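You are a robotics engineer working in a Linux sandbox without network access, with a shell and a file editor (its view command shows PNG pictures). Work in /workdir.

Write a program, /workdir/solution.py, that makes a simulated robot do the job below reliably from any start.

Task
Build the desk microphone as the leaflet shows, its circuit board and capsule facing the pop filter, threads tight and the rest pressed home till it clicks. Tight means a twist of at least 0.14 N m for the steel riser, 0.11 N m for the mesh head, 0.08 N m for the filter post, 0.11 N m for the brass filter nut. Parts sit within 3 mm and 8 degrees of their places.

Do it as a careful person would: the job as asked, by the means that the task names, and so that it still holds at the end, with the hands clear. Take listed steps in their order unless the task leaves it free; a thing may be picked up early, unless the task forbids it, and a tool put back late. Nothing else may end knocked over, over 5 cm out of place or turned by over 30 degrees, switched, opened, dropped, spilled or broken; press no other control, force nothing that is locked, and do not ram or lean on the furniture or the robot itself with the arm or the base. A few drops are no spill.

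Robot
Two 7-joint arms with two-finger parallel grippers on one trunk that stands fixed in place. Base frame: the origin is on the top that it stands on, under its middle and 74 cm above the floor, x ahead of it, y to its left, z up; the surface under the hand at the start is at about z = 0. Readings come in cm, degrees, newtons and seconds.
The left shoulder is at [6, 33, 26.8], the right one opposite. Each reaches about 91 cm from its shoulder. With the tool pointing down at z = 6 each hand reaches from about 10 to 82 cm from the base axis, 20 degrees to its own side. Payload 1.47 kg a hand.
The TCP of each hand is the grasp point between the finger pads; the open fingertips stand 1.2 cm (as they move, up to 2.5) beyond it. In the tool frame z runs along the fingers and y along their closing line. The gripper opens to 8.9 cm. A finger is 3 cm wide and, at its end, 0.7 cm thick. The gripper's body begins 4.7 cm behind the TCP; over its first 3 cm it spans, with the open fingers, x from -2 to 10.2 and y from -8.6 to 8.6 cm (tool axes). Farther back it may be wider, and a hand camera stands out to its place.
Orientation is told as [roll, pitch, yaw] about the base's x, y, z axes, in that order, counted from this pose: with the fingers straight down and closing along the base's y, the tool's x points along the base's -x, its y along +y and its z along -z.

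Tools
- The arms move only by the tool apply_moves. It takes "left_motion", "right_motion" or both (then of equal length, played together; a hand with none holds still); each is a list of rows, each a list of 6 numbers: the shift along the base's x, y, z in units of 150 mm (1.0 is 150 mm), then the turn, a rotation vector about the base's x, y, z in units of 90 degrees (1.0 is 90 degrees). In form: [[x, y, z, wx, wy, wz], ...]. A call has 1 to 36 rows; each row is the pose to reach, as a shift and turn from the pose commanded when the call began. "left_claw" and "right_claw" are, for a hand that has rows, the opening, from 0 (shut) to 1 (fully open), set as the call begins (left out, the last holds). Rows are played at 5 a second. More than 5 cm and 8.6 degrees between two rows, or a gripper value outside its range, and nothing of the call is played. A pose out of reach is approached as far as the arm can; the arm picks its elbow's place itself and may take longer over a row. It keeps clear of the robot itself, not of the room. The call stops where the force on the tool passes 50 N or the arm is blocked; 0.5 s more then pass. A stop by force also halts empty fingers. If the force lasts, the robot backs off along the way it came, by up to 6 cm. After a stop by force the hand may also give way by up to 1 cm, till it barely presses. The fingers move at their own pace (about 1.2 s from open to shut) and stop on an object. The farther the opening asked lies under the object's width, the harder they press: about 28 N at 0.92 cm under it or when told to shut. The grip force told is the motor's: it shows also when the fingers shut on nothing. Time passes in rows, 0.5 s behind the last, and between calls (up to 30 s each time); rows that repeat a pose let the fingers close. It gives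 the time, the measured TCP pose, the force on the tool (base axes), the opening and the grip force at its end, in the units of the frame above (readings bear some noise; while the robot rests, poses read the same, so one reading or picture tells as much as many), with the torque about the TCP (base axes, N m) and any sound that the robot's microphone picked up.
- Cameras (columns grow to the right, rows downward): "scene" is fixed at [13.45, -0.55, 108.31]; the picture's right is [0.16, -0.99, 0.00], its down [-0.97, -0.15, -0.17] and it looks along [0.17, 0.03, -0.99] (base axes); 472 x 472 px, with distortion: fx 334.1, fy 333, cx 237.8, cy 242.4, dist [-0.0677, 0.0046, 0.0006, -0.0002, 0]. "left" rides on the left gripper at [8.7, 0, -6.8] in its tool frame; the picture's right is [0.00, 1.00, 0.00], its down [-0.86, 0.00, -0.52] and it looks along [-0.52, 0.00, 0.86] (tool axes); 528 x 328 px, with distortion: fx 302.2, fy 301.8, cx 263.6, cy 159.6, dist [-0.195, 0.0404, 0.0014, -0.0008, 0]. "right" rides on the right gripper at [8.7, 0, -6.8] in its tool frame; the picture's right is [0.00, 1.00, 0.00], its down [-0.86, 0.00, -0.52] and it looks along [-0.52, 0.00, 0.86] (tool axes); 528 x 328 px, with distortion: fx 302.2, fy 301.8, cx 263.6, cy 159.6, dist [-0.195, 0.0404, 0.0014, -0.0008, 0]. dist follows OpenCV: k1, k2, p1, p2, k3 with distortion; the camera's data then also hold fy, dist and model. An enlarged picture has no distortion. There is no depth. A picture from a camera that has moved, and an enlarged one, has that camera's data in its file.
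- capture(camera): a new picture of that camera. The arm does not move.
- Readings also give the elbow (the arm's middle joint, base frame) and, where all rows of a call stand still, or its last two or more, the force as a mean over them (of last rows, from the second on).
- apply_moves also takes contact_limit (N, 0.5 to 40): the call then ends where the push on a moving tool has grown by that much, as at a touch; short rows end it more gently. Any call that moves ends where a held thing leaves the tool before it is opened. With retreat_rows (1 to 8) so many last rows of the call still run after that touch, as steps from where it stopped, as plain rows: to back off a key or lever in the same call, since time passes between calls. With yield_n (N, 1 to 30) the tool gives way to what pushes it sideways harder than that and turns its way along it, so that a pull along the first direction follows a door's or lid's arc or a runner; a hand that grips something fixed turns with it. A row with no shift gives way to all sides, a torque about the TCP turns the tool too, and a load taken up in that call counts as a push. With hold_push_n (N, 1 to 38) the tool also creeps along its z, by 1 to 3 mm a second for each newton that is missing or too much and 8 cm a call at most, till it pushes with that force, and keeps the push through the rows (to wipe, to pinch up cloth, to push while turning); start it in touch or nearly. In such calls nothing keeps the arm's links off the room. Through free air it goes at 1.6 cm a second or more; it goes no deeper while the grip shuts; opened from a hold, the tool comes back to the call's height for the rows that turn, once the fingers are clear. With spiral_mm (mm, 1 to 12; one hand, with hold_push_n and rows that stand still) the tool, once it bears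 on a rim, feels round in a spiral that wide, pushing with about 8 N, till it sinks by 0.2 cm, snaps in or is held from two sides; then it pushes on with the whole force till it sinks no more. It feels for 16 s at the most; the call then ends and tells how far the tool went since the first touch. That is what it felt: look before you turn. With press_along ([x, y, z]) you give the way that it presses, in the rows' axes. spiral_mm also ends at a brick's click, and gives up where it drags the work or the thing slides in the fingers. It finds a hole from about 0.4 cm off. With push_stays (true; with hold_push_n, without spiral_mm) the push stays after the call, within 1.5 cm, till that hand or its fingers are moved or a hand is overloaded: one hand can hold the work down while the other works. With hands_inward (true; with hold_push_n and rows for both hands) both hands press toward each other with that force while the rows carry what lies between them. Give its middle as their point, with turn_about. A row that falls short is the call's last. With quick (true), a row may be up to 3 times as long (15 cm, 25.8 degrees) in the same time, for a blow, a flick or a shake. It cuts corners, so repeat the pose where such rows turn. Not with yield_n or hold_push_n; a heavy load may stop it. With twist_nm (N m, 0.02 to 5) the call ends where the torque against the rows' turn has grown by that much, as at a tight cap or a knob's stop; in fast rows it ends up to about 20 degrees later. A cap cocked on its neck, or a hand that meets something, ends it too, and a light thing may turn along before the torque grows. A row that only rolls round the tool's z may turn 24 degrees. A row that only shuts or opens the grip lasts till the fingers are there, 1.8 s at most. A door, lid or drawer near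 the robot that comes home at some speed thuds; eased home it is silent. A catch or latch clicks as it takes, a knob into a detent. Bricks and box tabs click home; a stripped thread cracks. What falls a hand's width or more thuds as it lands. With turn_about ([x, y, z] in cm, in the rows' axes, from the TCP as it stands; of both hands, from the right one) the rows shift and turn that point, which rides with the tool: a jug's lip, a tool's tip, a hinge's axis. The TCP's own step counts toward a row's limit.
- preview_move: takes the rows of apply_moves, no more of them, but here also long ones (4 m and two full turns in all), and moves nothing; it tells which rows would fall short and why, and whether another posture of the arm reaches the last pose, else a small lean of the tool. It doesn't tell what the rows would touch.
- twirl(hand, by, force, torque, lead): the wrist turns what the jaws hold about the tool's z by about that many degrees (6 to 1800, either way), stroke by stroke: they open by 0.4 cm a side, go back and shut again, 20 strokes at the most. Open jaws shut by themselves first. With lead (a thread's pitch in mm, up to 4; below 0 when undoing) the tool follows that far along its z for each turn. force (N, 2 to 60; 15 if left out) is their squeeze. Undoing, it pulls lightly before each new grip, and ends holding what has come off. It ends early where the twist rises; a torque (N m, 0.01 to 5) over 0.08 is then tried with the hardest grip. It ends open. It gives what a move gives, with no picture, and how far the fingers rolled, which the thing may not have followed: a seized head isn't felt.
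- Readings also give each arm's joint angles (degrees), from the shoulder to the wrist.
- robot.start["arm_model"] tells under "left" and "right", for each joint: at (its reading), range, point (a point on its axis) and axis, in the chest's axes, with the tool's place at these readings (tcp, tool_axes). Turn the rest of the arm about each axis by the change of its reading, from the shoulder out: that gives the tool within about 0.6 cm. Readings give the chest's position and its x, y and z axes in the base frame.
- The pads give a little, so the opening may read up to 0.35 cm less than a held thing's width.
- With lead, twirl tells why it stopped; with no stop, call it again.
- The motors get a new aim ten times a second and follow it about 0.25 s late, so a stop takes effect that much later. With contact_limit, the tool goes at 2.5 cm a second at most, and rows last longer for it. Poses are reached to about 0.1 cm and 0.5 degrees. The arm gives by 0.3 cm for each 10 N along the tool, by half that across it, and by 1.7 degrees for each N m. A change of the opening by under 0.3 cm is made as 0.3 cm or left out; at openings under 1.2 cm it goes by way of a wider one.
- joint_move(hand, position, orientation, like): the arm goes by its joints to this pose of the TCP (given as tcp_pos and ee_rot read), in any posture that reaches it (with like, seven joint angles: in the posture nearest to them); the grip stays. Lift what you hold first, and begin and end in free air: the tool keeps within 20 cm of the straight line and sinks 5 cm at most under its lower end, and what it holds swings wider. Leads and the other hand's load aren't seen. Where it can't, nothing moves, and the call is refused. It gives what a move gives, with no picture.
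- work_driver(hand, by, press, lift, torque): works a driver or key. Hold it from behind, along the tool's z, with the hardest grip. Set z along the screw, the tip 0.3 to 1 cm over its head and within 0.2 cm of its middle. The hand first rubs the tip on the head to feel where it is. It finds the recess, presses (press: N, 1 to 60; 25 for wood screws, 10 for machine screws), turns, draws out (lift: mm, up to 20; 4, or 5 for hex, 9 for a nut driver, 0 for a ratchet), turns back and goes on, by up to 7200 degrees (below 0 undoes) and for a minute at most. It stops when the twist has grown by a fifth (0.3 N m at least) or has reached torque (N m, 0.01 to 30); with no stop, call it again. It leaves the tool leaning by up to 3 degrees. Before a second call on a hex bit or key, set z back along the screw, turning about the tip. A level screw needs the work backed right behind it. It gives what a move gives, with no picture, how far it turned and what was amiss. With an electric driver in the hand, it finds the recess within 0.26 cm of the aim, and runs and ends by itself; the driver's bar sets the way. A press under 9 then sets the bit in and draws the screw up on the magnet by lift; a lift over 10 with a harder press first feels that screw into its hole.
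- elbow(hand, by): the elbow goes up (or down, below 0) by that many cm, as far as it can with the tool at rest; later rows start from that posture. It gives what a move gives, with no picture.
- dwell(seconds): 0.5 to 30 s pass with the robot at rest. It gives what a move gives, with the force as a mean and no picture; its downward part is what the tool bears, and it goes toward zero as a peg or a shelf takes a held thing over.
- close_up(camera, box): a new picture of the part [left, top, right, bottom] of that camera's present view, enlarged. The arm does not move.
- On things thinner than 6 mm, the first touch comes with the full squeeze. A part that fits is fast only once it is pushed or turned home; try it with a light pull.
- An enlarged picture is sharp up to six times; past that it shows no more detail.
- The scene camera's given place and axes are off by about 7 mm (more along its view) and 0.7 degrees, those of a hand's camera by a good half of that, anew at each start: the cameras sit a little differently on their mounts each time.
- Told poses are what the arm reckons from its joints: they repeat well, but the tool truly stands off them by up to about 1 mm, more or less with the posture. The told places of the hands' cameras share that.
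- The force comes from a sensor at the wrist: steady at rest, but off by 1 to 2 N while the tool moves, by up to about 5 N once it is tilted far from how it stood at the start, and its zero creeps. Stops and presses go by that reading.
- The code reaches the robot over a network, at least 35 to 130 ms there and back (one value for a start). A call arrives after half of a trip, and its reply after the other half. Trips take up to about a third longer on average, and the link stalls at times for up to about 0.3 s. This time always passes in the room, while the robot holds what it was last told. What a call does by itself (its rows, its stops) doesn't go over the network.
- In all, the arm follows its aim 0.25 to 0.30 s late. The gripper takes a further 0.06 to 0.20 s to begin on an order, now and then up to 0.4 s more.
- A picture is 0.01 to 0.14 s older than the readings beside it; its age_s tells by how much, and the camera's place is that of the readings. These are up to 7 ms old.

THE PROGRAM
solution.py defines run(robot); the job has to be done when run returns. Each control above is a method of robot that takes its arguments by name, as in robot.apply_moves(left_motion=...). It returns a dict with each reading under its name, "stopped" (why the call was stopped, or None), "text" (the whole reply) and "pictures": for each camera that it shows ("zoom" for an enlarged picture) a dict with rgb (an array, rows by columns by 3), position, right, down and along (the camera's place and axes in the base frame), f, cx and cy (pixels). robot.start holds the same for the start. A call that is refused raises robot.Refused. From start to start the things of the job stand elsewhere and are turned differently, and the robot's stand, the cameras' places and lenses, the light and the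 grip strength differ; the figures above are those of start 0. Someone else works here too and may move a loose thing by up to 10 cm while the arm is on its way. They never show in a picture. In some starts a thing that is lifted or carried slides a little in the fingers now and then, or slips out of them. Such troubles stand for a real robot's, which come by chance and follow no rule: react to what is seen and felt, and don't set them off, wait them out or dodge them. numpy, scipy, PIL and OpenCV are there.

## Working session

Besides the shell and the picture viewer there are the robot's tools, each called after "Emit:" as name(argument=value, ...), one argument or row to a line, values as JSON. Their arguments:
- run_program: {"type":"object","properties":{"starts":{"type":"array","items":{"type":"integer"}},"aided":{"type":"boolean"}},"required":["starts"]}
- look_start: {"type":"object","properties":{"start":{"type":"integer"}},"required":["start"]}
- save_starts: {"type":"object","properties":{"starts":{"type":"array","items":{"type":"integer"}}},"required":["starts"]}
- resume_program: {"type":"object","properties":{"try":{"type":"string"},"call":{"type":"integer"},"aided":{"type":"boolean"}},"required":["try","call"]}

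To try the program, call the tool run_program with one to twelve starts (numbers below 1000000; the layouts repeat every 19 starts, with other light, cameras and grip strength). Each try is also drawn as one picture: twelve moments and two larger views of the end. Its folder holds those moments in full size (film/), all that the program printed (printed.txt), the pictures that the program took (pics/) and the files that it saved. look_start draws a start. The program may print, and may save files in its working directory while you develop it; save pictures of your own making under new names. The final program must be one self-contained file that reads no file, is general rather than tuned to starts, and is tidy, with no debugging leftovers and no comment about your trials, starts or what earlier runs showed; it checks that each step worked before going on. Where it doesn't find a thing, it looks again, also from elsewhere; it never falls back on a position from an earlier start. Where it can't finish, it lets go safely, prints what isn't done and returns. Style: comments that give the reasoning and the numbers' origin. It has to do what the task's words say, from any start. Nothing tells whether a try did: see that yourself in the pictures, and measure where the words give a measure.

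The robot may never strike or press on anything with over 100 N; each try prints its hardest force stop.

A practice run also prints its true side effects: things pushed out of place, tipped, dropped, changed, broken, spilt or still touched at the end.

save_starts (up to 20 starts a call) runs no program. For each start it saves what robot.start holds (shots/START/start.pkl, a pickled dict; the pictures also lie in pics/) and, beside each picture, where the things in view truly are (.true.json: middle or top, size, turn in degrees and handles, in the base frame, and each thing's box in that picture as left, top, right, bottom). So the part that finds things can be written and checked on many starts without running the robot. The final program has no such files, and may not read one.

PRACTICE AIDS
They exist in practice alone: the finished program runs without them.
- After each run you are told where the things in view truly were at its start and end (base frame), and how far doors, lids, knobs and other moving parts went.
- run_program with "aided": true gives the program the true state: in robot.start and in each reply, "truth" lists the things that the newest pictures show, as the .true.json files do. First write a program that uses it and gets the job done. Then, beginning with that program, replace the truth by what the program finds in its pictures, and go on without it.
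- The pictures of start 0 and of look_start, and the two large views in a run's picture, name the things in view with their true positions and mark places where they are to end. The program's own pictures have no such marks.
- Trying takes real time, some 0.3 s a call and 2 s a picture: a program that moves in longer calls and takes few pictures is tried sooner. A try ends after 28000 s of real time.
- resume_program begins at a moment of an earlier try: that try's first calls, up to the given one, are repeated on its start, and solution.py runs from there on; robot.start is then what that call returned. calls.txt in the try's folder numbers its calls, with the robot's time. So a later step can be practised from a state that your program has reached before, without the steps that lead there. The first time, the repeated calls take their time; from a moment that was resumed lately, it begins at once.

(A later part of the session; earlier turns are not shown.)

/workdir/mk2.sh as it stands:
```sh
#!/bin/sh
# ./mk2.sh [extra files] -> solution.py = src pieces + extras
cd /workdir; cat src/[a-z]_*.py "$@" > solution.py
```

```bash
cd /workdir && grep -n "blocked" runs/057_start*/calls.txt | cut -c1-420 | head; grep -n "blocked" runs/057_start*/detail.txt | cut -c1-300 | head; cat src/h_hand.py | sed -n 1,140p
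```

```text
runs/057_start237/detail.txt:382:[614 1112s] run_down a r 9 {'hold_push_n': 3, 'twist_nm': 0.15} [ 15.26 -13.66  20.37] [ 0.  -0.1 73.1] F [0.9 0.8 0.1] tz -0.03 w 4.09 | [15.2, -13.8, 18.1] 28.0 0 stopped in row 9 (right hand): the arm was blocked (arm near the robot
runs/057_start256/detail.txt:376:[604 1017s] run_down a r 26 {'hold_push_n': 3, 'twist_nm': 0.05} [ 15.25 -13.71  20.29] [ 0.1  0.  74.2] F [-0.6  0.4  0.3] tz -0.03 w 4.04 | [15.2, -13.7, 18.2] 175.0 0 stopped in row 25 (right hand): the arm was blocked (arm near the robo
# ======================================================================================
# One hand: its moves, its readings and its camera.
# ======================================================================================
GIVE = np.array([0.025, 0.025, 0.05])       # cm that the arm gives for each N, across the upright tool and along it


class Setback(Exception):
    """Something didn't go as planned. The step is begun again from what is then seen."""


class Moved(Setback):
    """A part isn't where it was; the plan itself was sound."""


class NoWay(Setback):
    """A held part can't be brought to where it should go."""


class GiveUp(Exception):
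    """The job can't be finished."""


# A held part, its pose in the tool's axes, the jaws' opening on it, and its axes if it is put down again.
Load = namedtuple('Load', 'part G width R')


class Hand:
    def __init__(self, robot, side):
        self.robot, self.side = robot, side
        self.outward = 1 if side == 'left' else -1
        self.chain = Chain(robot.start['arm_model'][side],
                           pose(robot.start['chest position'], np.array(robot.start['chest axes']).T))
        self.lens = View(robot.start['pictures'][side], pose())
        self.mount, self.cast = None, None      # see calibrate
        self.bias = np.zeros(3)
        self.load, self.parked = None, False
        self.sounds, self.stopped = '', ''      # what has been heard, and why the last move ended early
        self.read(robot.start)
        # Parked, the arm stretches out and back. That turns its shoulder and elbow away from the other arm's work.
        self.rest = self.stance(125, 50)

    def read(self, reply):
        told = {key[len(self.side) + 1:]: value for key, value in reply.items() if key.startswith(self.side)}
        self.T = pose(told['tcp_pos'] + self.bias,
                      Rotation.from_euler('xyz', told['ee_rot'], degrees=True).as_matrix() @ TOOL_DOWN)
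        self.q, self.opening = np.array(told['joint angles'], float), told['width']
        self.gripping = told['gripper_force'] > 5 and self.opening > 0.3
        self.force, self.torque = np.array(told['contact_force'], float), np.array(told['torque'], float)
        self.sounds += ' '.join(line for line in reply['text'].split('\n') if line.startswith('heard'))

    def check_hold(self):
        """The jaws are told to shut all the time, so they close in when a part gets away."""
        load = self.load
        if self.opening > load.width - 0.3 and 'left the tool' not in self.stopped:
            return
        self.read(self.robot.dwell(seconds=1.5))
        if self.opening < 0.15:
            self.load = None
            load.part.lose(self.T[:3, 3])
            raise Setback(f'the {load.part.name} slipped out of the fingers')
        if self.opening < load.width - 0.3:
            self.load = load._replace(width=self.opening)
            raise Setback(f'the {load.part.name} has shifted in the fingers')

    @property
    def height(self):
        return self.T[2, 3]

    # ---- moves
    def follow(self, poses, opening=None, **options):
        """Plays the poses as rows. Returns whether a limit among the options ended them early."""
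        self.parked = False
        poses = list(poses) or [self.T]
        if opening is not None:
            options[self.side + '_claw'] = float(np.clip(opening / FULL_OPENING, 0, 1))
        while poses:
            # A call's turns are told from its first pose, so they have to stay under half a turn.
            turning = np.cumsum([apart(A, B)[1] for A, B in zip([self.T] + poses, poses[:36])])
            count = max(1, int((turning < 165).sum()))
            self.call('apply_moves', **self.rows(poses[:count]), **options)
            if 'left the tool' in self.stopped:     # check_hold has found nothing amiss, so go on
                poses = poses[np.argmin([sum(apart(self.T, T)) for T in poses[:count]]):]
                continue
            goal, poses = poses[count - 1], poses[count:]
            if self.stopped and 'blocked' not in self.stopped and {'contact_limit', 'twist_nm', 'hold_push_n'} & set(options):
                return True
            shift, turn = apart(self.T, goal)
            if self.stopped or (turn > 15 if 'hold_push_n' in options else turn > 5 or shift > 1.5):
                raise Setback(f"the {self.side} arm didn't get to where it was sent")
        return False

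    def rows(self, poses):
        rows, turn = [], np.zeros(3)
        for T in poses:
            short = rotvec(T[:3, :3] @ self.T[:3, :3].T)
            turn = min(short, short - 360 * unit(short), key=lambda each: np.linalg.norm(each - turn))   # past half a turn
            rows.append(np.r_[(T[:3, 3] - self.T[:3, 3]) / 15, turn / 90].round(5).tolist())
        return {self.side + '_motion': rows}

    def nudge(self, shift=(0, 0, 0), yaw=0.0):
        """A small step from the commanded pose, which under load is not where the tool is; then a short rest."""
        self.call('apply_moves', **{self.side + '_motion': [[*(np.array(shift) / 15).tolist(), 0, 0, yaw / 90]] * 3})

    def can_follow(self, poses):
        """Asks the robot whether its own body and joints allow this way."""
        poses = [self.T] + poses
        while len(poses) > 37:      # the pose that is missed the least is left out, till they fit into one call
            flat = np.array([(T[:3] * [10, 10, 10, 1]).ravel() for T in poses])
            steps, skips = (np.linalg.norm(flat[k:] - flat[:-k], axis=1) for k in (1, 2))
            del poses[1 + np.argmin(steps[1:] + steps[:-1] - 0.9 * skips)]
        try:
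            return 'would fall short' not in self.robot.preview_move(**self.rows(poses[1:]))['text']
        except self.robot.Refused:
            return False

    def call(self, control, **arguments):
        try:
            reply = getattr(self.robot, control)(**arguments)
        except self.robot.Refused as refusal:
            raise Setback(f'a move of the {self.side} arm was refused ({refusal})') from None
        self.read(reply)
        self.stopped = reply['stopped'] or ''
        if self.load:
            self.check_hold()

    def go(self, T, opening=None, step=3.0, **options):
        return self.follow(way(self.T, T, step), opening, **options)

    def rise(self, by, step=3.0, **options):
        return self.go(shifted(self.T, by * Z), step=step, **options)

    def rest_a_moment(self):
        """The readings of a tool at rest are means, and free of the errors that moving brings."""
        self.call('dwell', seconds=0.6)

    def jaws(self, opening):
        self.follow([self.T], opening)

    def push(self, force, **options):
        self.follow([self.T] * 6, hold_push_n=force, **options)
```

```bash
cd /workdir && ./mk2.sh && cp solution.py /tmp/final_058.py && rm -rf /tmp/src_058 && cp -r src /tmp/src_058 && grep -c "development only" solution.py; wc solution.py; sed -n 1,40p solution.py; python3 -m pyflakes solution.py 2>/dev/null; cat inner.py | head -40
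```

```text
0
  2348  16157 122953 solution.py
"""Builds the desk microphone in the leaflet's order.

The hand cameras are calibrated against the fingers, and every part is found by fitting its known shape to the edges
in their pictures. A part that lies on its side is first stood upright. It is then carried over the foot, measured
in the fingers, and lowered by feel. Each step has its own proof: a catch has to be heard, a thread has to bear its
twist at rest, and a part that only lies in its place has to be seen there. Whatever goes otherwise raises a Setback,
and the step is begun again from what is then seen. The last section, "The job", is the place to begin reading.
"""
import copy
from collections import namedtuple
from contextlib import suppress
from itertools import islice, product

import cv2
import numpy as np
from scipy.ndimage import binary_dilation, binary_erosion
from scipy.spatial.distance import cdist
from scipy.spatial.transform import Rotation

# ======================================================================================
# Geometry. Lengths are in cm and angles in degrees; a pose is a 4 x 4 matrix.
# ======================================================================================
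X, Y, Z = np.eye(3)
TOOL_DOWN = np.diag([-1.0, 1.0, -1.0])      # the tool's axes at [roll, pitch, yaw] = 0


def unit(v):
    v = np.asarray(v, float)
    return v / (np.linalg.norm(v, axis=-1, keepdims=True) + 1e-12)


def wrap(angle, period=360.0):
    return (angle + period / 2) % period - period / 2


def heading(v):
    return np.degrees(np.arctan2(v[1], v[0]))


def level(angle):
"""inner.py RUN '{start: (x, y, foot yaw)}' : the program's last close pictures of the board and the capsule, with the yaw they should have."""
import sys, glob, json, cv2, numpy as np
run, ends = sys.argv[1], eval(sys.argv[2])
tiles = []
for s, (x, y, yaw) in ends.items():
    pics = []
    for j in sorted(glob.glob(f'runs/{run}_start{s}/pics/*.json'), key=lambda p: int(p.split('/')[-1].split('_')[0])):
        d = json.load(open(j)); 
        d = d.get('camera', d) if isinstance(d.get('camera'), dict) else d
        pics.append((j, d))
    def proj(d, P):
        R = np.array([d['right'], d['down'], d['along']]); c = (np.atleast_2d(P) - d['position']) @ R.T
        return c[:, :2] / c[:, 2:] * d['f'] + [d['cx'], d['cy']], c[:, 2]
    for z, lo, hi in ((11.3, 0, 99), (17.0, 0, 99)):
        best = None
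        for j, d in pics:
            if d['f'] < 400: continue
            im = None
            p, depth = proj(d, [x, y, z])
            if not 5 < depth[0] < 25: continue
            im = cv2.imread(j[:-5] + '.png'); h, w = im.shape[:2]
            if np.linalg.norm(p[0] - [w / 2, h / 2]) / d['f'] * depth[0] < 1.0 and (z > 15 or (cv2.inRange(cv2.cvtColor(im, cv2.COLOR_BGR2HSV), (50, 110, 50), (85, 255, 255)) > 0).mean() > 0.003): best = (j, d, im)
        if best is None: tiles.append(np.zeros((200, 320, 3), np.uint8)); continue
        j, d, im = best
        u = np.array([-np.sin(np.radians(yaw)), np.cos(np.radians(yaw)), 0]); top = 13.77 if z < 15 else 18.32
        p, _ = proj(d, np.array([x, y, top]) + np.outer([-1.9, 1.9], u))
        cv2.line(im, tuple(p[0].round().astype(int)), tuple(p[1].round().astype(int)), (255, 0, 255), 1, cv2.LINE_AA)
        im = cv2.resize(im, (320, 200), interpolation=cv2.INTER_AREA)
        cv2.putText(im, f"{s} {j.split('/')[-1][:-5]}", (3, 14), 0, 0.45, (0, 255, 255), 1); tiles.append(im)
while len(tiles) % 4: tiles.append(tiles[0] * 0)
cv2.imwrite('/tmp/m.png', np.vstack([np.hstack(tiles[i:i + 4]) for i in range(0, len(tiles), 4)]))
```

Emit:
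run_program(
  starts=[300,301,302,303,304,305,306,307,308,309,310,311],
)

```text
start 300: the program ran to its end; ended at 1415 s after 842 calls; force stops 0; side effects: none; picture: runs/058_start300/film.png
truly, at the start (base frame, cm): cast microphone foot middle [39.4, 1.2, 1.4], turned -156.0 degrees; circuit board middle [36.6, 35.2, 2.0], turned 179.0 degrees; blue body sleeve middle [38.4, 51.7, 2.5], turned 53.0 degrees; red trim ring middle [18.2, 10.4, 0.3], turned 125.0 degrees; pop filter middle [22.9, -29.6, 3.9], turned -12.0 degrees; steel riser middle [27.2, 19.5, 1.1], turned -7.0 degrees; shock mount middle [15.0, 22.1, 1.3], turned 118.0 degrees; microphone frame middle [40.9, 25.4, 2.0], turned 94.0 degrees; copper capsule deck middle [24.5, -16.5, 1.4], turned -60.0 degrees; gold capsule middle [46.6, -23.0, 0.7], turned -83.0 degrees; mesh head middle [14.8, -23.9, 2.1], turned 37.0 degrees; filter post middle [52.3, -12.8, 7.2], turned -57.0 degrees; brass filter nut middle [26.5, -9.5, 0.7], turned 81.0 degrees; leaflet middle [64.0, 17.4, 13.3], turned -93.0 degrees
truly, at the end (base frame, cm): cast microphone foot middle [39.4, 1.2, 1.4], turned -157.0 degrees; blue body sleeve middle [40.8, 2.9, 11.8], turned -99.0 degrees; red trim ring middle [40.8, 2.9, 14.9], turned -31.0 degrees; pop filter middle [34.2, -1.7, 17.7], turned -156.0 degrees; steel riser middle [40.8, 2.9, 4.1], turned 62.0 degrees; shock mount middle [40.8, 2.9, 6.9], turned -39.0 degrees; microphone frame middle [40.8, 2.9, 10.6], turned 24.0 degrees; copper capsule deck middle [40.8, 2.9, 15.3], turned 164.0 degrees; mesh head middle [40.8, 2.9, 17.9], turned 22.0 degrees; filter post middle [35.9, -5.3, 8.8], turned -33.0 degrees; brass filter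 nut middle [35.9, -5.3, 15.6], turned 77.0 degrees
truly, parts that move: solder station heat knob turns from 0 (shut) to 270 (open) degrees: 0 at the start, 0 to 0 on the way, 0 at the end

start 301: the program ran to its end; ended at 1564 s after 949 calls; force stops 0; side effects: none; picture: runs/058_start301/film.png
truly, at the start (base frame, cm): cast microphone foot middle [31.4, -3.7, 1.4], turned -138.0 degrees; circuit board middle [23.9, 18.7, 2.0], turned 77.0 degrees; blue body sleeve middle [35.2, 20.5, 2.5], turned 84.0 degrees; red trim ring middle [25.2, -28.6, 0.3], turned -110.0 degrees; pop filter middle [48.7, -16.8, 3.9], turned 104.0 degrees; steel riser middle [48.4, 2.2, 1.1], turned -149.0 degrees; shock mount middle [41.6, 28.8, 1.3], turned -58.0 degrees; microphone frame middle [21.8, 33.6, 2.0], turned -26.0 degrees; copper capsule deck middle [33.0, -26.8, 1.4], turned 74.0 degrees; gold capsule middle [43.8, -26.1, 0.7], turned 94.0 degrees; mesh head middle [64.3, -8.8, 2.1], turned 75.0 degrees; filter post middle [55.1, -6.8, 7.2], turned -83.0 degrees; brass filter nut middle [28.9, -20.1, 0.7], turned -36.0 degrees; leaflet middle [67.9, 25.9, 13.3], turned -90.0 degrees; solder station heat knob middle [63.0, -44.1, 2.8], turned to 0.0 degrees (shut 0.0, open 270.0)
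truly, at the end (base frame, cm): cast microphone foot middle [31.4, -3.7, 1.4], turned -138.0 degrees; blue body sleeve middle [32.1, -1.7, 11.8], turned -57.0 degrees; red trim ring middle [32.2, -1.7, 14.9], turned 111.0 degrees; pop filter middle [27.5, -8.3, 17.7], turned -137.0 degrees; steel riser middle [32.1, -1.7, 4.1], turned -137.0 degrees; shock mount middle [32.1, -1.7, 6.9], turned 162.0 degrees; microphone frame middle [32.1, -1.7, 10.6], turned 42.0 degrees; copper capsule deck middle [32.1, -1.7, 15.3], turned -64.0 degrees; mesh head middle [32.1, -1.7, 17.9], turned 144.0 degrees; filter post middle [30.1, -11.1, 8.8], turned -108.0 degrees; brass filter nut middle [30.1, -11.1, 15.6], turned -31.0 degrees
truly, parts that move: solder station heat knob turns from 0 (shut) to 270 (open) degrees: 0 at the start, 0 to 0 on the way, 0 at the end
Setback: the right arm can't take the head that way.
Setback: the head slipped out of the fingers.

start 302: the program ran to its end; ended at 1601 s after 964 calls; force stops 0; side effects: none; picture: runs/058_start302/film.png
truly, at the start (base frame, cm): cast microphone foot middle [24.4, 9.2, 1.4], turned 3.0 degrees; circuit board middle [17.0, 24.1, 2.0], turned 0.0 degrees; blue body sleeve middle [9.2, 7.4, 2.5], turned -33.0 degrees; red trim ring middle [38.3, 6.3, 0.3], turned -65.0 degrees; pop filter middle [48.2, -23.1, 3.9], turned 130.0 degrees; steel riser middle [41.8, -0.1, 1.1], turned 174.0 degrees; shock mount middle [49.5, 33.2, 1.3], turned 142.0 degrees; microphone frame middle [38.1, 18.9, 2.0], turned -28.0 degrees; copper capsule deck middle [23.1, -2.7, 1.4], turned -21.0 degrees; gold capsule middle [31.3, -4.5, 0.7], turned 44.0 degrees; mesh head middle [8.9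, -8.0, 2.1], turned -77.0 degrees; filter post middle [48.1, -6.3, 7.2], turned -122.0 degrees; brass filter nut middle [49.0, -40.5, 0.7], turned 136.0 degrees; leaflet middle [67.0, 16.5, 13.3], turned -93.0 degrees
truly, at the end (base frame, cm): cast microphone foot middle [24.4, 9.2, 1.4], turned 3.0 degrees; blue body sleeve middle [22.6, 8.1, 11.8], turned -31.0 degrees; red trim ring middle [22.6, 8.1, 14.9], turned -69.0 degrees; pop filter middle [30.4, 10.3, 17.7], turned 3.0 degrees; steel riser middle [22.5, 8.1, 4.1], turned 144.0 degrees; shock mount middle [22.5, 8.1, 6.9], turned 145.0 degrees; microphone frame middle [22.5, 8.1, 10.6], turned -178.0 degrees; copper capsule deck middle [22.5, 8.1, 15.3], turned -18.0 degrees; gold capsule middle [22.5, 8.1, 17.8], turned 3.0 degrees; mesh head middle [22.5, 8.1, 17.9], turned 24.0 degrees; filter post middle [30.1, 14.1, 8.8], turned -28.0 degrees; brass filter nut middle [30.1, 14.1, 15.6], turned -128.0 degrees
truly, parts that move: solder station heat knob turns from 0 (shut) to 270 (open) degrees: 0 at the start, 0 to 0 on the way, 0 at the end
Setback: the right arm can't take the board that way.
Setback: the capsule slipped out of the fingers.
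Setback: the jaws missed the ring.

start 303: the program ran to its end; ended at 1728 s after 1003 calls; force stops 0; side effects: none; picture: runs/058_start303/film.png
truly, at the start (base frame, cm): cast microphone foot middle [20.5, -1.2, 1.4], turned -5.0 degrees; circuit board middle [34.2, 28.0, 2.0], turned 169.0 degrees; blue body sleeve middle [34.7, 11.7, 2.5], turned 63.0 degrees; red trim ring middle [19.9, -32.9, 0.3], turned 170.0 degrees; steel riser middle [14.6, 15.1, 1.1], turned -159.0 degrees; shock mount middle [34.9, 36.6, 1.3], turned 161.0 degrees; microphone frame middle [34.4, -5.8, 2.0], turned -56.0 degrees; copper capsule deck middle [43.2, -13.6, 1.4], turned -110.0 degrees; gold capsule middle [36.5, 4.6, 0.7], turned -103.0 degrees; mesh head middle [10.1, -19.6, 2.1], turned -12.0 degrees; filter post middle [26.6, -24.3, 7.2], turned -86.0 degrees; brass filter nut middle [24.6, -14.5, 0.7], turned -4.0 degrees; leaflet middle [58.5, 14.9, 13.3], turned -90.0 degrees; solder station heat knob middle [53.0, -54.1, 2.8], turned to 0.0 degrees (shut 0.0, open 270.0)
truly, at the end (base frame, cm): cast microphone foot middle [20.5, -1.2, 1.4], turned -5.0 degrees; blue body sleeve middle [18.6, -2.0, 11.8], turned 57.0 degrees; red trim ring middle [18.5, -2.0, 14.9], turned 105.0 degrees; pop filter middle [26.5, -1.1, 17.7], turned -5.0 degrees; steel riser middle [18.5, -2.0, 4.1], turned -138.0 degrees; shock mount middle [18.5, -2.0, 6.9], turned 156.0 degrees; microphone frame middle [18.5, -2.0, 10.6], turned 175.0 degrees; copper capsule deck middle [18.5, -2.0, 15.3], turned -118.0 degrees; mesh head middle [18.5, -2.0, 17.9], turned -26.0 degrees; filter post middle [26.8, 2.8, 8.8], turned 19.0 degrees; brass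 filter nut middle [26.8, 2.8, 15.6], turned -49.0 degrees
truly, parts that move: solder station heat knob turns from 0 (shut) to 270 (open) degrees: 0 at the start, 0 to 0 on the way, 0 at the end
Setback: the left arm can't take the head that way.
Setback: the left arm can't take the head that way.
Setback: the nut slipped out of the fingers.

start 304: the program ran to its end; ended at 501 s after 356 calls; force stops 0; side effects: none; picture: runs/058_start304/film.png
truly, at the start (base frame, cm): cast microphone foot middle [40.1, 6.7, 1.4], turned 8.0 degrees; circuit board middle [22.9, 11.4, 2.0], turned -117.0 degrees; blue body sleeve middle [34.0, 32.1, 2.5], turned -63.0 degrees; red trim ring middle [11.4, -12.9, 0.3], turned 95.0 degrees; pop filter middle [39.6, -26.0, 3.9], turned 148.0 degrees; steel riser middle [20.9, 6.2, 1.1], turned 6.0 degrees; shock mount middle [35.5, 41.6, 1.3], turned 99.0 degrees; microphone frame middle [18.6, -2.4, 2.0], turned 58.0 degrees; copper capsule deck middle [27.2, -18.5, 1.4], turned -92.0 degrees; gold capsule middle [52.7, -20.6, 0.7], turned -24.0 degrees; mesh head middle [49.5, -9.1, 2.1], turned 176.0 degrees; filter post middle [57.5, -6.2, 7.2], turned -81.0 degrees; brass filter nut middle [35.0, -5.5, 0.7], turned -67.0 degrees; leaflet middle [65.6, 23.6, 13.3], turned -84.0 degrees
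truly, at the end (base frame, cm): cast microphone foot middle [40.1, 6.7, 1.4], turned 8.0 degrees; circuit board middle [22.9, 11.4, 2.0], turned -117.0 degrees; blue body sleeve middle [34.0, 32.1, 2.5], turned -63.0 degrees; red trim ring middle [11.4, -12.9, 0.3], turned 95.0 degrees; pop filter middle [39.6, -26.0, 3.9], turned 148.0 degrees; steel riser middle [38.4, 5.4, 4.1], turned -116.0 degrees; shock mount middle [42.7, 36.4, 1.3], turned 96.0 degrees; microphone frame middle [18.6, -2.4, 2.0], turned 58.0 degrees; copper capsule deck middle [27.2, -18.5, 1.4], turned -92.0 degrees; gold capsule middle [52.7, -20.6, 0.7], turned -24.0 degrees; mesh head middle [49.5, -9.1, 2.1], turned 176.0 degrees; filter post middle [57.5, -6.2, 7.2], turned -81.0 degrees; brass filter nut middle [35.0, -5.5, 0.7], turned -67.0 degrees
truly, parts that move: solder station heat knob turns from 0 (shut) to 270 (open) degrees: 0 at the start, 0 to 0 on the way, 0 at the end
Setback: the mount lies otherwise than it seemed.
Setback: the mount has been moved.
Setback: the mount lies otherwise than it seemed.
Setback: the mount has been moved.
Setback: the mount lies otherwise than it seemed.
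Setback: the mount has been moved.
Setback: the mount lies otherwise than it seemed.
Setback: the mount has been moved.
Setback: the mount lies otherwise than it seemed.
Setback: the mount has been moved.
Setback: the mount lies otherwise than it seemed.
Setback: the mount has been moved.
Setback: the mount lies otherwise than it seemed.
Setback: the mount lies otherwise than it seemed.
Setback: the mount has been moved.
Setback: the mount lies otherwise than it seemed.
Setback: the mount lies otherwise than it seemed.
Setback: the mount has been moved.
Setback: the jaws missed the mount.
Setback: the mount lies otherwise than it seemed.
Not done: the mount could not be built in. Not built in: mount, frame, board, sleeve, deck, capsule, ring, head, post, filter, nut.

start 305: the program ran to its end; ended at 1493 s after 858 calls; force stops 0; side effects: none; picture: runs/058_start305/film.png
truly, at the start (base frame, cm): cast microphone foot middle [42.6, 23.4, 1.4], turned 80.0 degrees; circuit board middle [40.3, 47.5, 2.0], turned 36.0 degrees; blue body sleeve middle [26.0, 57.3, 2.5], turned -3.0 degrees; red trim ring middle [53.2, 6.7, 0.3], turned -71.0 degrees; pop filter middle [43.4, 9.1, 3.9], turned 101.0 degrees; steel riser middle [48.3, 51.7, 1.1], turned 106.0 degrees; shock mount middle [30.0, 39.7, 1.3], turned -138.0 degrees; microphone frame middle [30.7, 4.3, 2.0], turned 83.0 degrees; copper capsule deck middle [27.4, 26.4, 1.4], turned 99.0 degrees; gold capsule middle [20.3, -5.8, 0.7], turned -163.0 degrees; mesh head middle [46.2, -14.7, 2.1], turned 142.0 degrees; filter post middle [36.9, -0.2, 7.2], turned -83.0 degrees; brass filter nut middle [23.2, -17.3, 0.7], turned 99.0 degrees; leaflet middle [67.8, 33.6, 13.3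], turned -88.0 degrees; solder station heat knob middle [63.0, -34.1, 2.8], turned to 0.0 degrees (shut 0.0, open 270.0)
truly, at the end (base frame, cm): cast microphone foot middle [42.6, 23.4, 1.4], turned 80.0 degrees; blue body sleeve middle [43.2, 21.4, 11.8], turned 76.0 degrees; red trim ring middle [43.2, 21.3, 14.9], turned 9.0 degrees; pop filter middle [43.0, 29.3, 17.7], turned 82.0 degrees; steel riser middle [43.2, 21.3, 4.1], turned 159.0 degrees; shock mount middle [43.2, 21.3, 6.9], turned -58.0 degrees; microphone frame middle [43.2, 21.3, 10.6], turned 80.0 degrees; copper capsule deck middle [43.2, 21.3, 15.3], turned 179.0 degrees; mesh head middle [43.2, 21.3, 17.9], turned -103.0 degrees; filter post middle [39.0, 30.0, 8.8], turned 88.0 degrees; brass filter nut middle [39.0, 30.0, 15.6], turned 164.0 degrees
truly, parts that move: solder station heat knob turns from 0 (shut) to 270 (open) degrees: 0 at the start, 0 to 0 on the way, 0 at the end
Setback: the riser lies otherwise than it seemed.
Setback: the riser lies otherwise than it seemed.
Setback: the jaws missed the frame.

start 306: the program ran to its end; ended at 1379 s after 834 calls; force stops 0; side effects: none; picture: runs/058_start306/film.png
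truly, at the start (base frame, cm): cast microphone foot middle [19.1, -13.2, 1.4], turned 15.0 degrees; circuit board middle [28.6, 7.8, 2.0], turned -62.0 degrees; blue body sleeve middle [33.0, 20.6, 2.5], turned 120.0 degrees; red trim ring middle [38.9, -48.4, 0.3], turned -51.0 degrees; pop filter middle [39.3, -0.6, 3.9], turned -100.0 degrees; shock mount middle [31.3, 31.0, 1.3], turned 39.0 degrees; microphone frame middle [43.5, -11.9, 2.0], turned -126.0 degrees; copper capsule deck middle [52.6, -7.0, 1.4], turned -47.0 degrees; gold capsule middle [22.7, -31.8, 0.7], turned 10.0 degrees; mesh head middle [34.4, -23.3, 2.1], turned -49.0 degrees; filter post middle [45.3, -20.3, 7.2], turned -53.0 degrees; brass filter nut middle [33.0, -13.7, 0.7], turned -132.0 degrees; leaflet middle [60.5, 20.1, 13.3], turned -86.0 degrees; solder station heat knob middle [58.0, -54.1, 2.8], turned to 0.0 degrees (shut 0.0, open 270.0)
truly, at the end (base frame, cm): cast microphone foot middle [19.2, -13.2, 1.4], turned 14.0 degrees; blue body sleeve middle [17.6, -14.6, 11.8], turned 134.0 degrees; red trim ring middle [17.5, -14.6, 14.9], turned -37.0 degrees; pop filter middle [24.8, -11.1, 17.7], turned 15.0 degrees; steel riser middle [17.6, -14.6, 4.1], turned 96.0 degrees; shock mount middle [17.6, -14.6, 6.9], turned 54.0 degrees; microphone frame middle [17.6, -14.6, 10.6], turned -165.0 degrees; copper capsule deck middle [17.6, -14.6, 15.3], turned -3.0 degrees; mesh head middle [17.6, -14.6, 17.9], turned -35.0 degrees; filter post middle [23.7, -7.2, 8.8], turned 61.0 degrees; brass filter nut middle [23.7, -7.2, 15.6], turned -61.0 degrees
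truly, parts that move: solder station heat knob turns from 0 (shut) to 270 (open) degrees: 0 at the start, 0 to 0 on the way, 0 at the end

start 307: the program ran to its end; ended at 1550 s after 912 calls; force stops 0; side effects: none; picture: runs/058_start307/film.png
truly, at the start (base frame, cm): cast microphone foot middle [36.4, 3.0, 1.4], turned 11.0 degrees; circuit board middle [46.6, 22.0, 2.0], turned 3.0 degrees; blue body sleeve middle [40.7, 40.5, 2.5], turned 154.0 degrees; pop filter middle [38.7, -19.4, 3.9], turned 115.0 degrees; steel riser middle [18.8, 11.3, 1.1], turned 11.0 degrees; shock mount middle [34.9, 29.5, 1.3], turned -44.0 degrees; microphone frame middle [20.8, -2.8, 2.0], turned 64.0 degrees; copper capsule deck middle [53.5, -4.2, 1.4], turned 50.0 degrees; gold capsule middle [39.6, -27.6, 0.7], turned 169.0 degrees; mesh head middle [61.8, -4.2, 2.1], turned 28.0 degrees; filter post middle [45.3, -9.3, 7.2], turned -94.0 degrees; brass filter nut middle [29.3, -10.9, 0.7], turned -114.0 degrees; leaflet middle [63.3, 29.1, 13.3], turned -96.0 degrees
truly, at the end (base frame, cm): cast microphone foot middle [36.4, 3.0, 1.4], turned 11.0 degrees; blue body sleeve middle [34.7, 1.7, 11.8], turned 165.0 degrees; red trim ring middle [34.7, 1.7, 14.9], turned -172.0 degrees; pop filter middle [42.1, 4.9, 17.7], turned 11.0 degrees; steel riser middle [34.7, 1.7, 4.1], turned 9.0 degrees; shock mount middle [34.7, 1.7, 6.9], turned -33.0 degrees; microphone frame middle [34.7, 1.7, 10.6], turned -170.0 degrees; copper capsule deck middle [34.7, 1.7, 15.3], turned 60.0 degrees; mesh head middle [34.7, 1.7, 17.9], turned -178.0 degrees; filter post middle [41.3, 8.7, 8.8], turned -24.0 degrees; brass filter nut middle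 [41.3, 8.7, 15.6], turned -132.0 degrees
truly, parts that move: solder station heat knob turns from 0 (shut) to 270 (open) degrees: 0 at the start, 0 to 0 on the way, 0 at the end
Setback: the capsule slipped out of the fingers.

start 308: the program ran to its end; ended at 1652 s after 974 calls; force stops 0; side effects: none; picture: runs/058_start308/film.png
truly, at the start (base frame, cm): cast microphone foot middle [20.1, -3.8, 1.4], turned 119.0 degrees; circuit board middle [33.1, 5.0, 2.0], turned 164.0 degrees; blue body sleeve middle [38.3, 27.9, 2.5], turned 168.0 degrees; red trim ring middle [46.6, -23.3, 0.3], turned 134.0 degrees; pop filter middle [25.1, -37.6, 3.9], turned 0.0 degrees; steel riser middle [31.8, -27.8, 1.1], turned -71.0 degrees; shock mount middle [16.8, 23.9, 1.3], turned 42.0 degrees; microphone frame middle [39.9, -12.8, 2.0], turned 166.0 degrees; copper capsule deck middle [42.7, 10.4, 1.4], turned -59.0 degrees; gold capsule middle [54.8, -13.5, 0.7], turned 15.0 degrees; mesh head middle [15.2, -25.4, 2.1], turned 127.0 degrees; filter post middle [38.6, -20.9, 7.2], turned -59.0 degrees; brass filter nut middle [33.5, -18.9, 0.7], turned 89.0 degrees; leaflet middle [64.5, 14.1, 13.3], turned -101.0 degrees; solder station heat knob middle [63.0, -54.1, 2.8], turned to 0.0 degrees (shut 0.0, open 270.0)
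truly, at the end (base frame, cm): cast microphone foot middle [20.0, -3.9, 1.4], turned 120.0 degrees; blue body sleeve middle [21.9, -5.0, 11.8], turned -72.0 degrees; red trim ring middle [21.8, -5.1, 14.9], turned -106.0 degrees; pop filter middle [16.5, 1.0, 17.7], turned 120.0 degrees; steel riser middle [21.8, -5.0, 4.1], turned 162.0 degrees; shock mount middle [21.8, -5.0, 6.9], turned 161.0 degrees; microphone frame middle [21.8, -5.0, 10.6], turned -61.0 degrees; copper capsule deck middle [21.8, -5.0, 15.3], turned 65.0 degrees; mesh head middle [21.8, -5.0, 17.9], turned 28.0 degrees; filter post middle [13.1, -1.1, 8.8], turned 66.0 degrees; brass filter nut middle [13.1, -1.1, 15.6], turned -78.0 degrees
truly, parts that move: solder station heat knob turns from 0 (shut) to 270 (open) degrees: 0 at the start, 0 to 0 on the way, 0 at the end
Setback: the riser slipped out of the fingers.
Setback: the riser slipped out of the fingers.
Setback: the jaws missed the deck.

start 309: the program ran to its end; ended at 1438 s after 863 calls; force stops 0; side effects: none; picture: runs/058_start309/film.png
truly, at the start (base frame, cm): cast microphone foot middle [34.8, -1.1, 1.4], turned -88.0 degrees; circuit board middle [34.1, 21.0, 2.0], turned -62.0 degrees; blue body sleeve middle [21.2, 2.8, 2.5], turned 126.0 degrees; red trim ring middle [47.8, -2.2, 0.3], turned 153.0 degrees; pop filter middle [55.9, -16.3, 3.9], turned 141.0 degrees; steel riser middle [28.8, -14.8, 1.1], turned 154.0 degrees; shock mount middle [33.8, 31.0, 1.3], turned 74.0 degrees; microphone frame middle [44.3, -14.8, 2.0], turned 107.0 degrees; copper capsule deck middle [29.1, -36.4, 1.4], turned 9.0 degrees; gold capsule middle [42.5, -28.5, 0.7], turned -38.0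 degrees; mesh head middle [56.2, -28.4, 2.1], turned -153.0 degrees; filter post middle [47.8, -22.1, 7.2], turned -103.0 degrees; brass filter nut middle [30.2, -24.7, 0.7], turned 72.0 degrees; solder station heat knob middle [63.0, -54.1, 2.8], turned to 0.0 degrees (shut 0.0, open 270.0); leaflet middle [65.2, 18.3, 13.3], turned -96.0 degrees; solder station middle [70.2, -60.2, 6.8], turned -100.0 degrees
truly, at the end (base frame, cm): cast microphone foot middle [34.8, -1.1, 1.4], turned -88.0 degrees; blue body sleeve middle [33.7, 0.8, 11.8], turned 39.0 degrees; red trim ring middle [33.8, 0.7, 14.9], turned 76.0 degrees; pop filter middle [35.8, -7.0, 17.7], turned -87.0 degrees; steel riser middle [33.7, 0.8, 4.1], turned -130.0 degrees; shock mount middle [33.7, 0.8, 6.9], turned -14.0 degrees; microphone frame middle [33.7, 0.8, 10.6], turned 92.0 degrees; copper capsule deck middle [33.7, 0.8, 15.3], turned -89.0 degrees; gold capsule middle [33.7, 0.8, 17.8], turned 92.0 degrees; mesh head middle [33.7, 0.8, 17.9], turned 76.0 degrees; filter post middle [39.6, -6.8, 8.8], turned -92.0 degrees; brass filter nut middle [39.6, -6.8, 15.6], turned -124.0 degrees
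truly, parts that move: solder station heat knob turns from 0 (shut) to 270 (open) degrees: 0 at the start, 0 to 0 on the way, 0 at the end
Setback: the jaws missed the deck.

start 310: the program ran to its end; ended at 1722 s after 988 calls; force stops 0; side effects: none; picture: runs/058_start310/film.png
truly, at the start (base frame, cm): cast microphone foot middle [18.4, 7.6, 1.4], turned -161.0 degrees; circuit board middle [24.2, 21.8, 2.0], turned 67.0 degrees; blue body sleeve middle [28.7, 30.6, 2.5], turned 63.0 degrees; red trim ring middle [46.9, -9.2, 0.3], turned 116.0 degrees; pop filter middle [43.1, -39.6, 3.9], turned 118.0 degrees; steel riser middle [39.1, 9.4, 1.1], turned -175.0 degrees; shock mount middle [39.0, 22.3, 1.3], turned -25.0 degrees; microphone frame middle [9.8, -13.9, 2.0], turned -14.0 degrees; copper capsule deck middle [19.4, -8.5, 1.4], turned -56.0 degrees; gold capsule middle [37.4, -19.2, 0.7], turned -87.0 degrees; mesh head middle [35.9, -7.0, 2.1], turned 104.0 degrees; filter post middle [30.1, -14.9, 7.2], turned -100.0 degrees; brass filter nut middle [26.1, -40.5, 0.7], turned 115.0 degrees; leaflet middle [57.3, 23.0, 13.3], turned -88.0 degrees; solder station heat knob middle [53.0, -49.1, 2.8], turned to 0.0 degrees (shut 0.0, open 270.0); solder station middle [60.2, -55.2, 6.8], turned -100.0 degrees
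truly, at the end (base frame, cm): cast microphone foot middle [18.4, 7.6, 1.4], turned -161.0 degrees; circuit board middle [19.9, 9.1, 11.8], turned -162.0 degrees; blue body sleeve middle [19.9, 9.1, 11.8], turned -99.0 degrees; red trim ring middle [19.8, 9.1, 14.9], turned -45.0 degrees; pop filter middle [12.9, 5.0, 17.7], turned -161.0 degrees; steel riser middle [19.9, 9.1, 4.1], turned 37.0 degrees; shock mount middle [19.9, 9.1, 6.9], turned 170.0 degrees; microphone frame middle [19.9, 9.1, 10.6], turned -163.0 degrees; copper capsule deck middle [19.9, 9.1, 15.3], turned 142.0 degrees; gold capsule middle [19.9, 9.1, 17.8], turned -162.0 degrees; mesh head middle [19.9, 9.1, 17.9], turned -30.0 degrees; filter post middle [14.3, 1.3, 8.8], turned 96.0 degrees; brass filter nut middle [14.3, 1.3, 15.6], turned -123.0 degrees
truly, parts that move: solder station heat knob turns from 0 (shut) to 270 (open) degrees: 0 at the start, 0 to 0 on the way, 0 at the end
Setback: the mount slipped out of the fingers.
Setback: the frame has been moved.
Setback: the capsule slipped out of the fingers.
Setback: the nut slipped out of the fingers.

start 311: the program ran to its end; ended at 1384 s after 837 calls; force stops 0; side effects: none; picture: runs/058_start311/film.png
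truly, at the start (base frame, cm): cast microphone foot middle [29.0, 16.2, 1.4], turned -24.0 degrees; circuit board middle [44.8, 26.9, 2.0], turned 104.0 degrees; blue body sleeve middle [24.4, 30.3, 2.5], turned 93.0 degrees; red trim ring middle [30.5, -15.1, 0.3], turned -19.0 degrees; pop filter middle [28.9, -4.7, 3.9], turned 111.0 degrees; steel riser middle [26.0, 45.9, 1.1], turned -91.0 degrees; shock mount middle [46.4, 36.7, 1.3], turned -135.0 degrees; microphone frame middle [35.0, 32.7, 2.0], turned -127.0 degrees; copper capsule deck middle [49.7, 16.4, 1.4], turned 107.0 degrees; gold capsule middle [40.3, -19.2, 0.7], turned -40.0 degrees; mesh head middle [48.8, -7.1, 2.1], turned 121.0 degrees; filter post middle [56.3, -2.3, 7.2], turned -53.0 degrees; brass filter nut middle [30.2, -29.3, 0.7], turned -127.0 degrees; leaflet middle [66.1, 28.5, 13.3], turned -94.0 degrees
truly, at the end (base frame, cm): cast microphone foot middle [29.0, 16.2, 1.4], turned -24.0 degrees; blue body sleeve middle [26.8, 16.0, 11.8], turned 68.0 degrees; red trim ring middle [26.8, 16.0, 14.9], turned -43.0 degrees; pop filter middle [34.7, 14.4, 17.7], turned -23.0 degrees; steel riser middle [26.8, 16.0, 4.1], turned 131.0 degrees; shock mount middle [26.8, 16.0, 6.9], turned -160.0 degrees; microphone frame middle [26.8, 16.0, 10.6], turned 156.0 degrees; copper capsule deck middle [26.8, 16.0, 15.3], turned 84.0 degrees; mesh head middle [26.8, 16.0, 17.9], turned 158.0 degrees; filter post middle [36.2, 18.0, 8.8], turned 35.0 degrees; brass filter nut middle [36.2, 18.0, 15.6], turned -67.0 degrees
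truly, parts that move: solder station heat knob turns from 0 (shut) to 270 (open) degrees: 0 at the start, 0 to 0 on the way, 0 at the end
```

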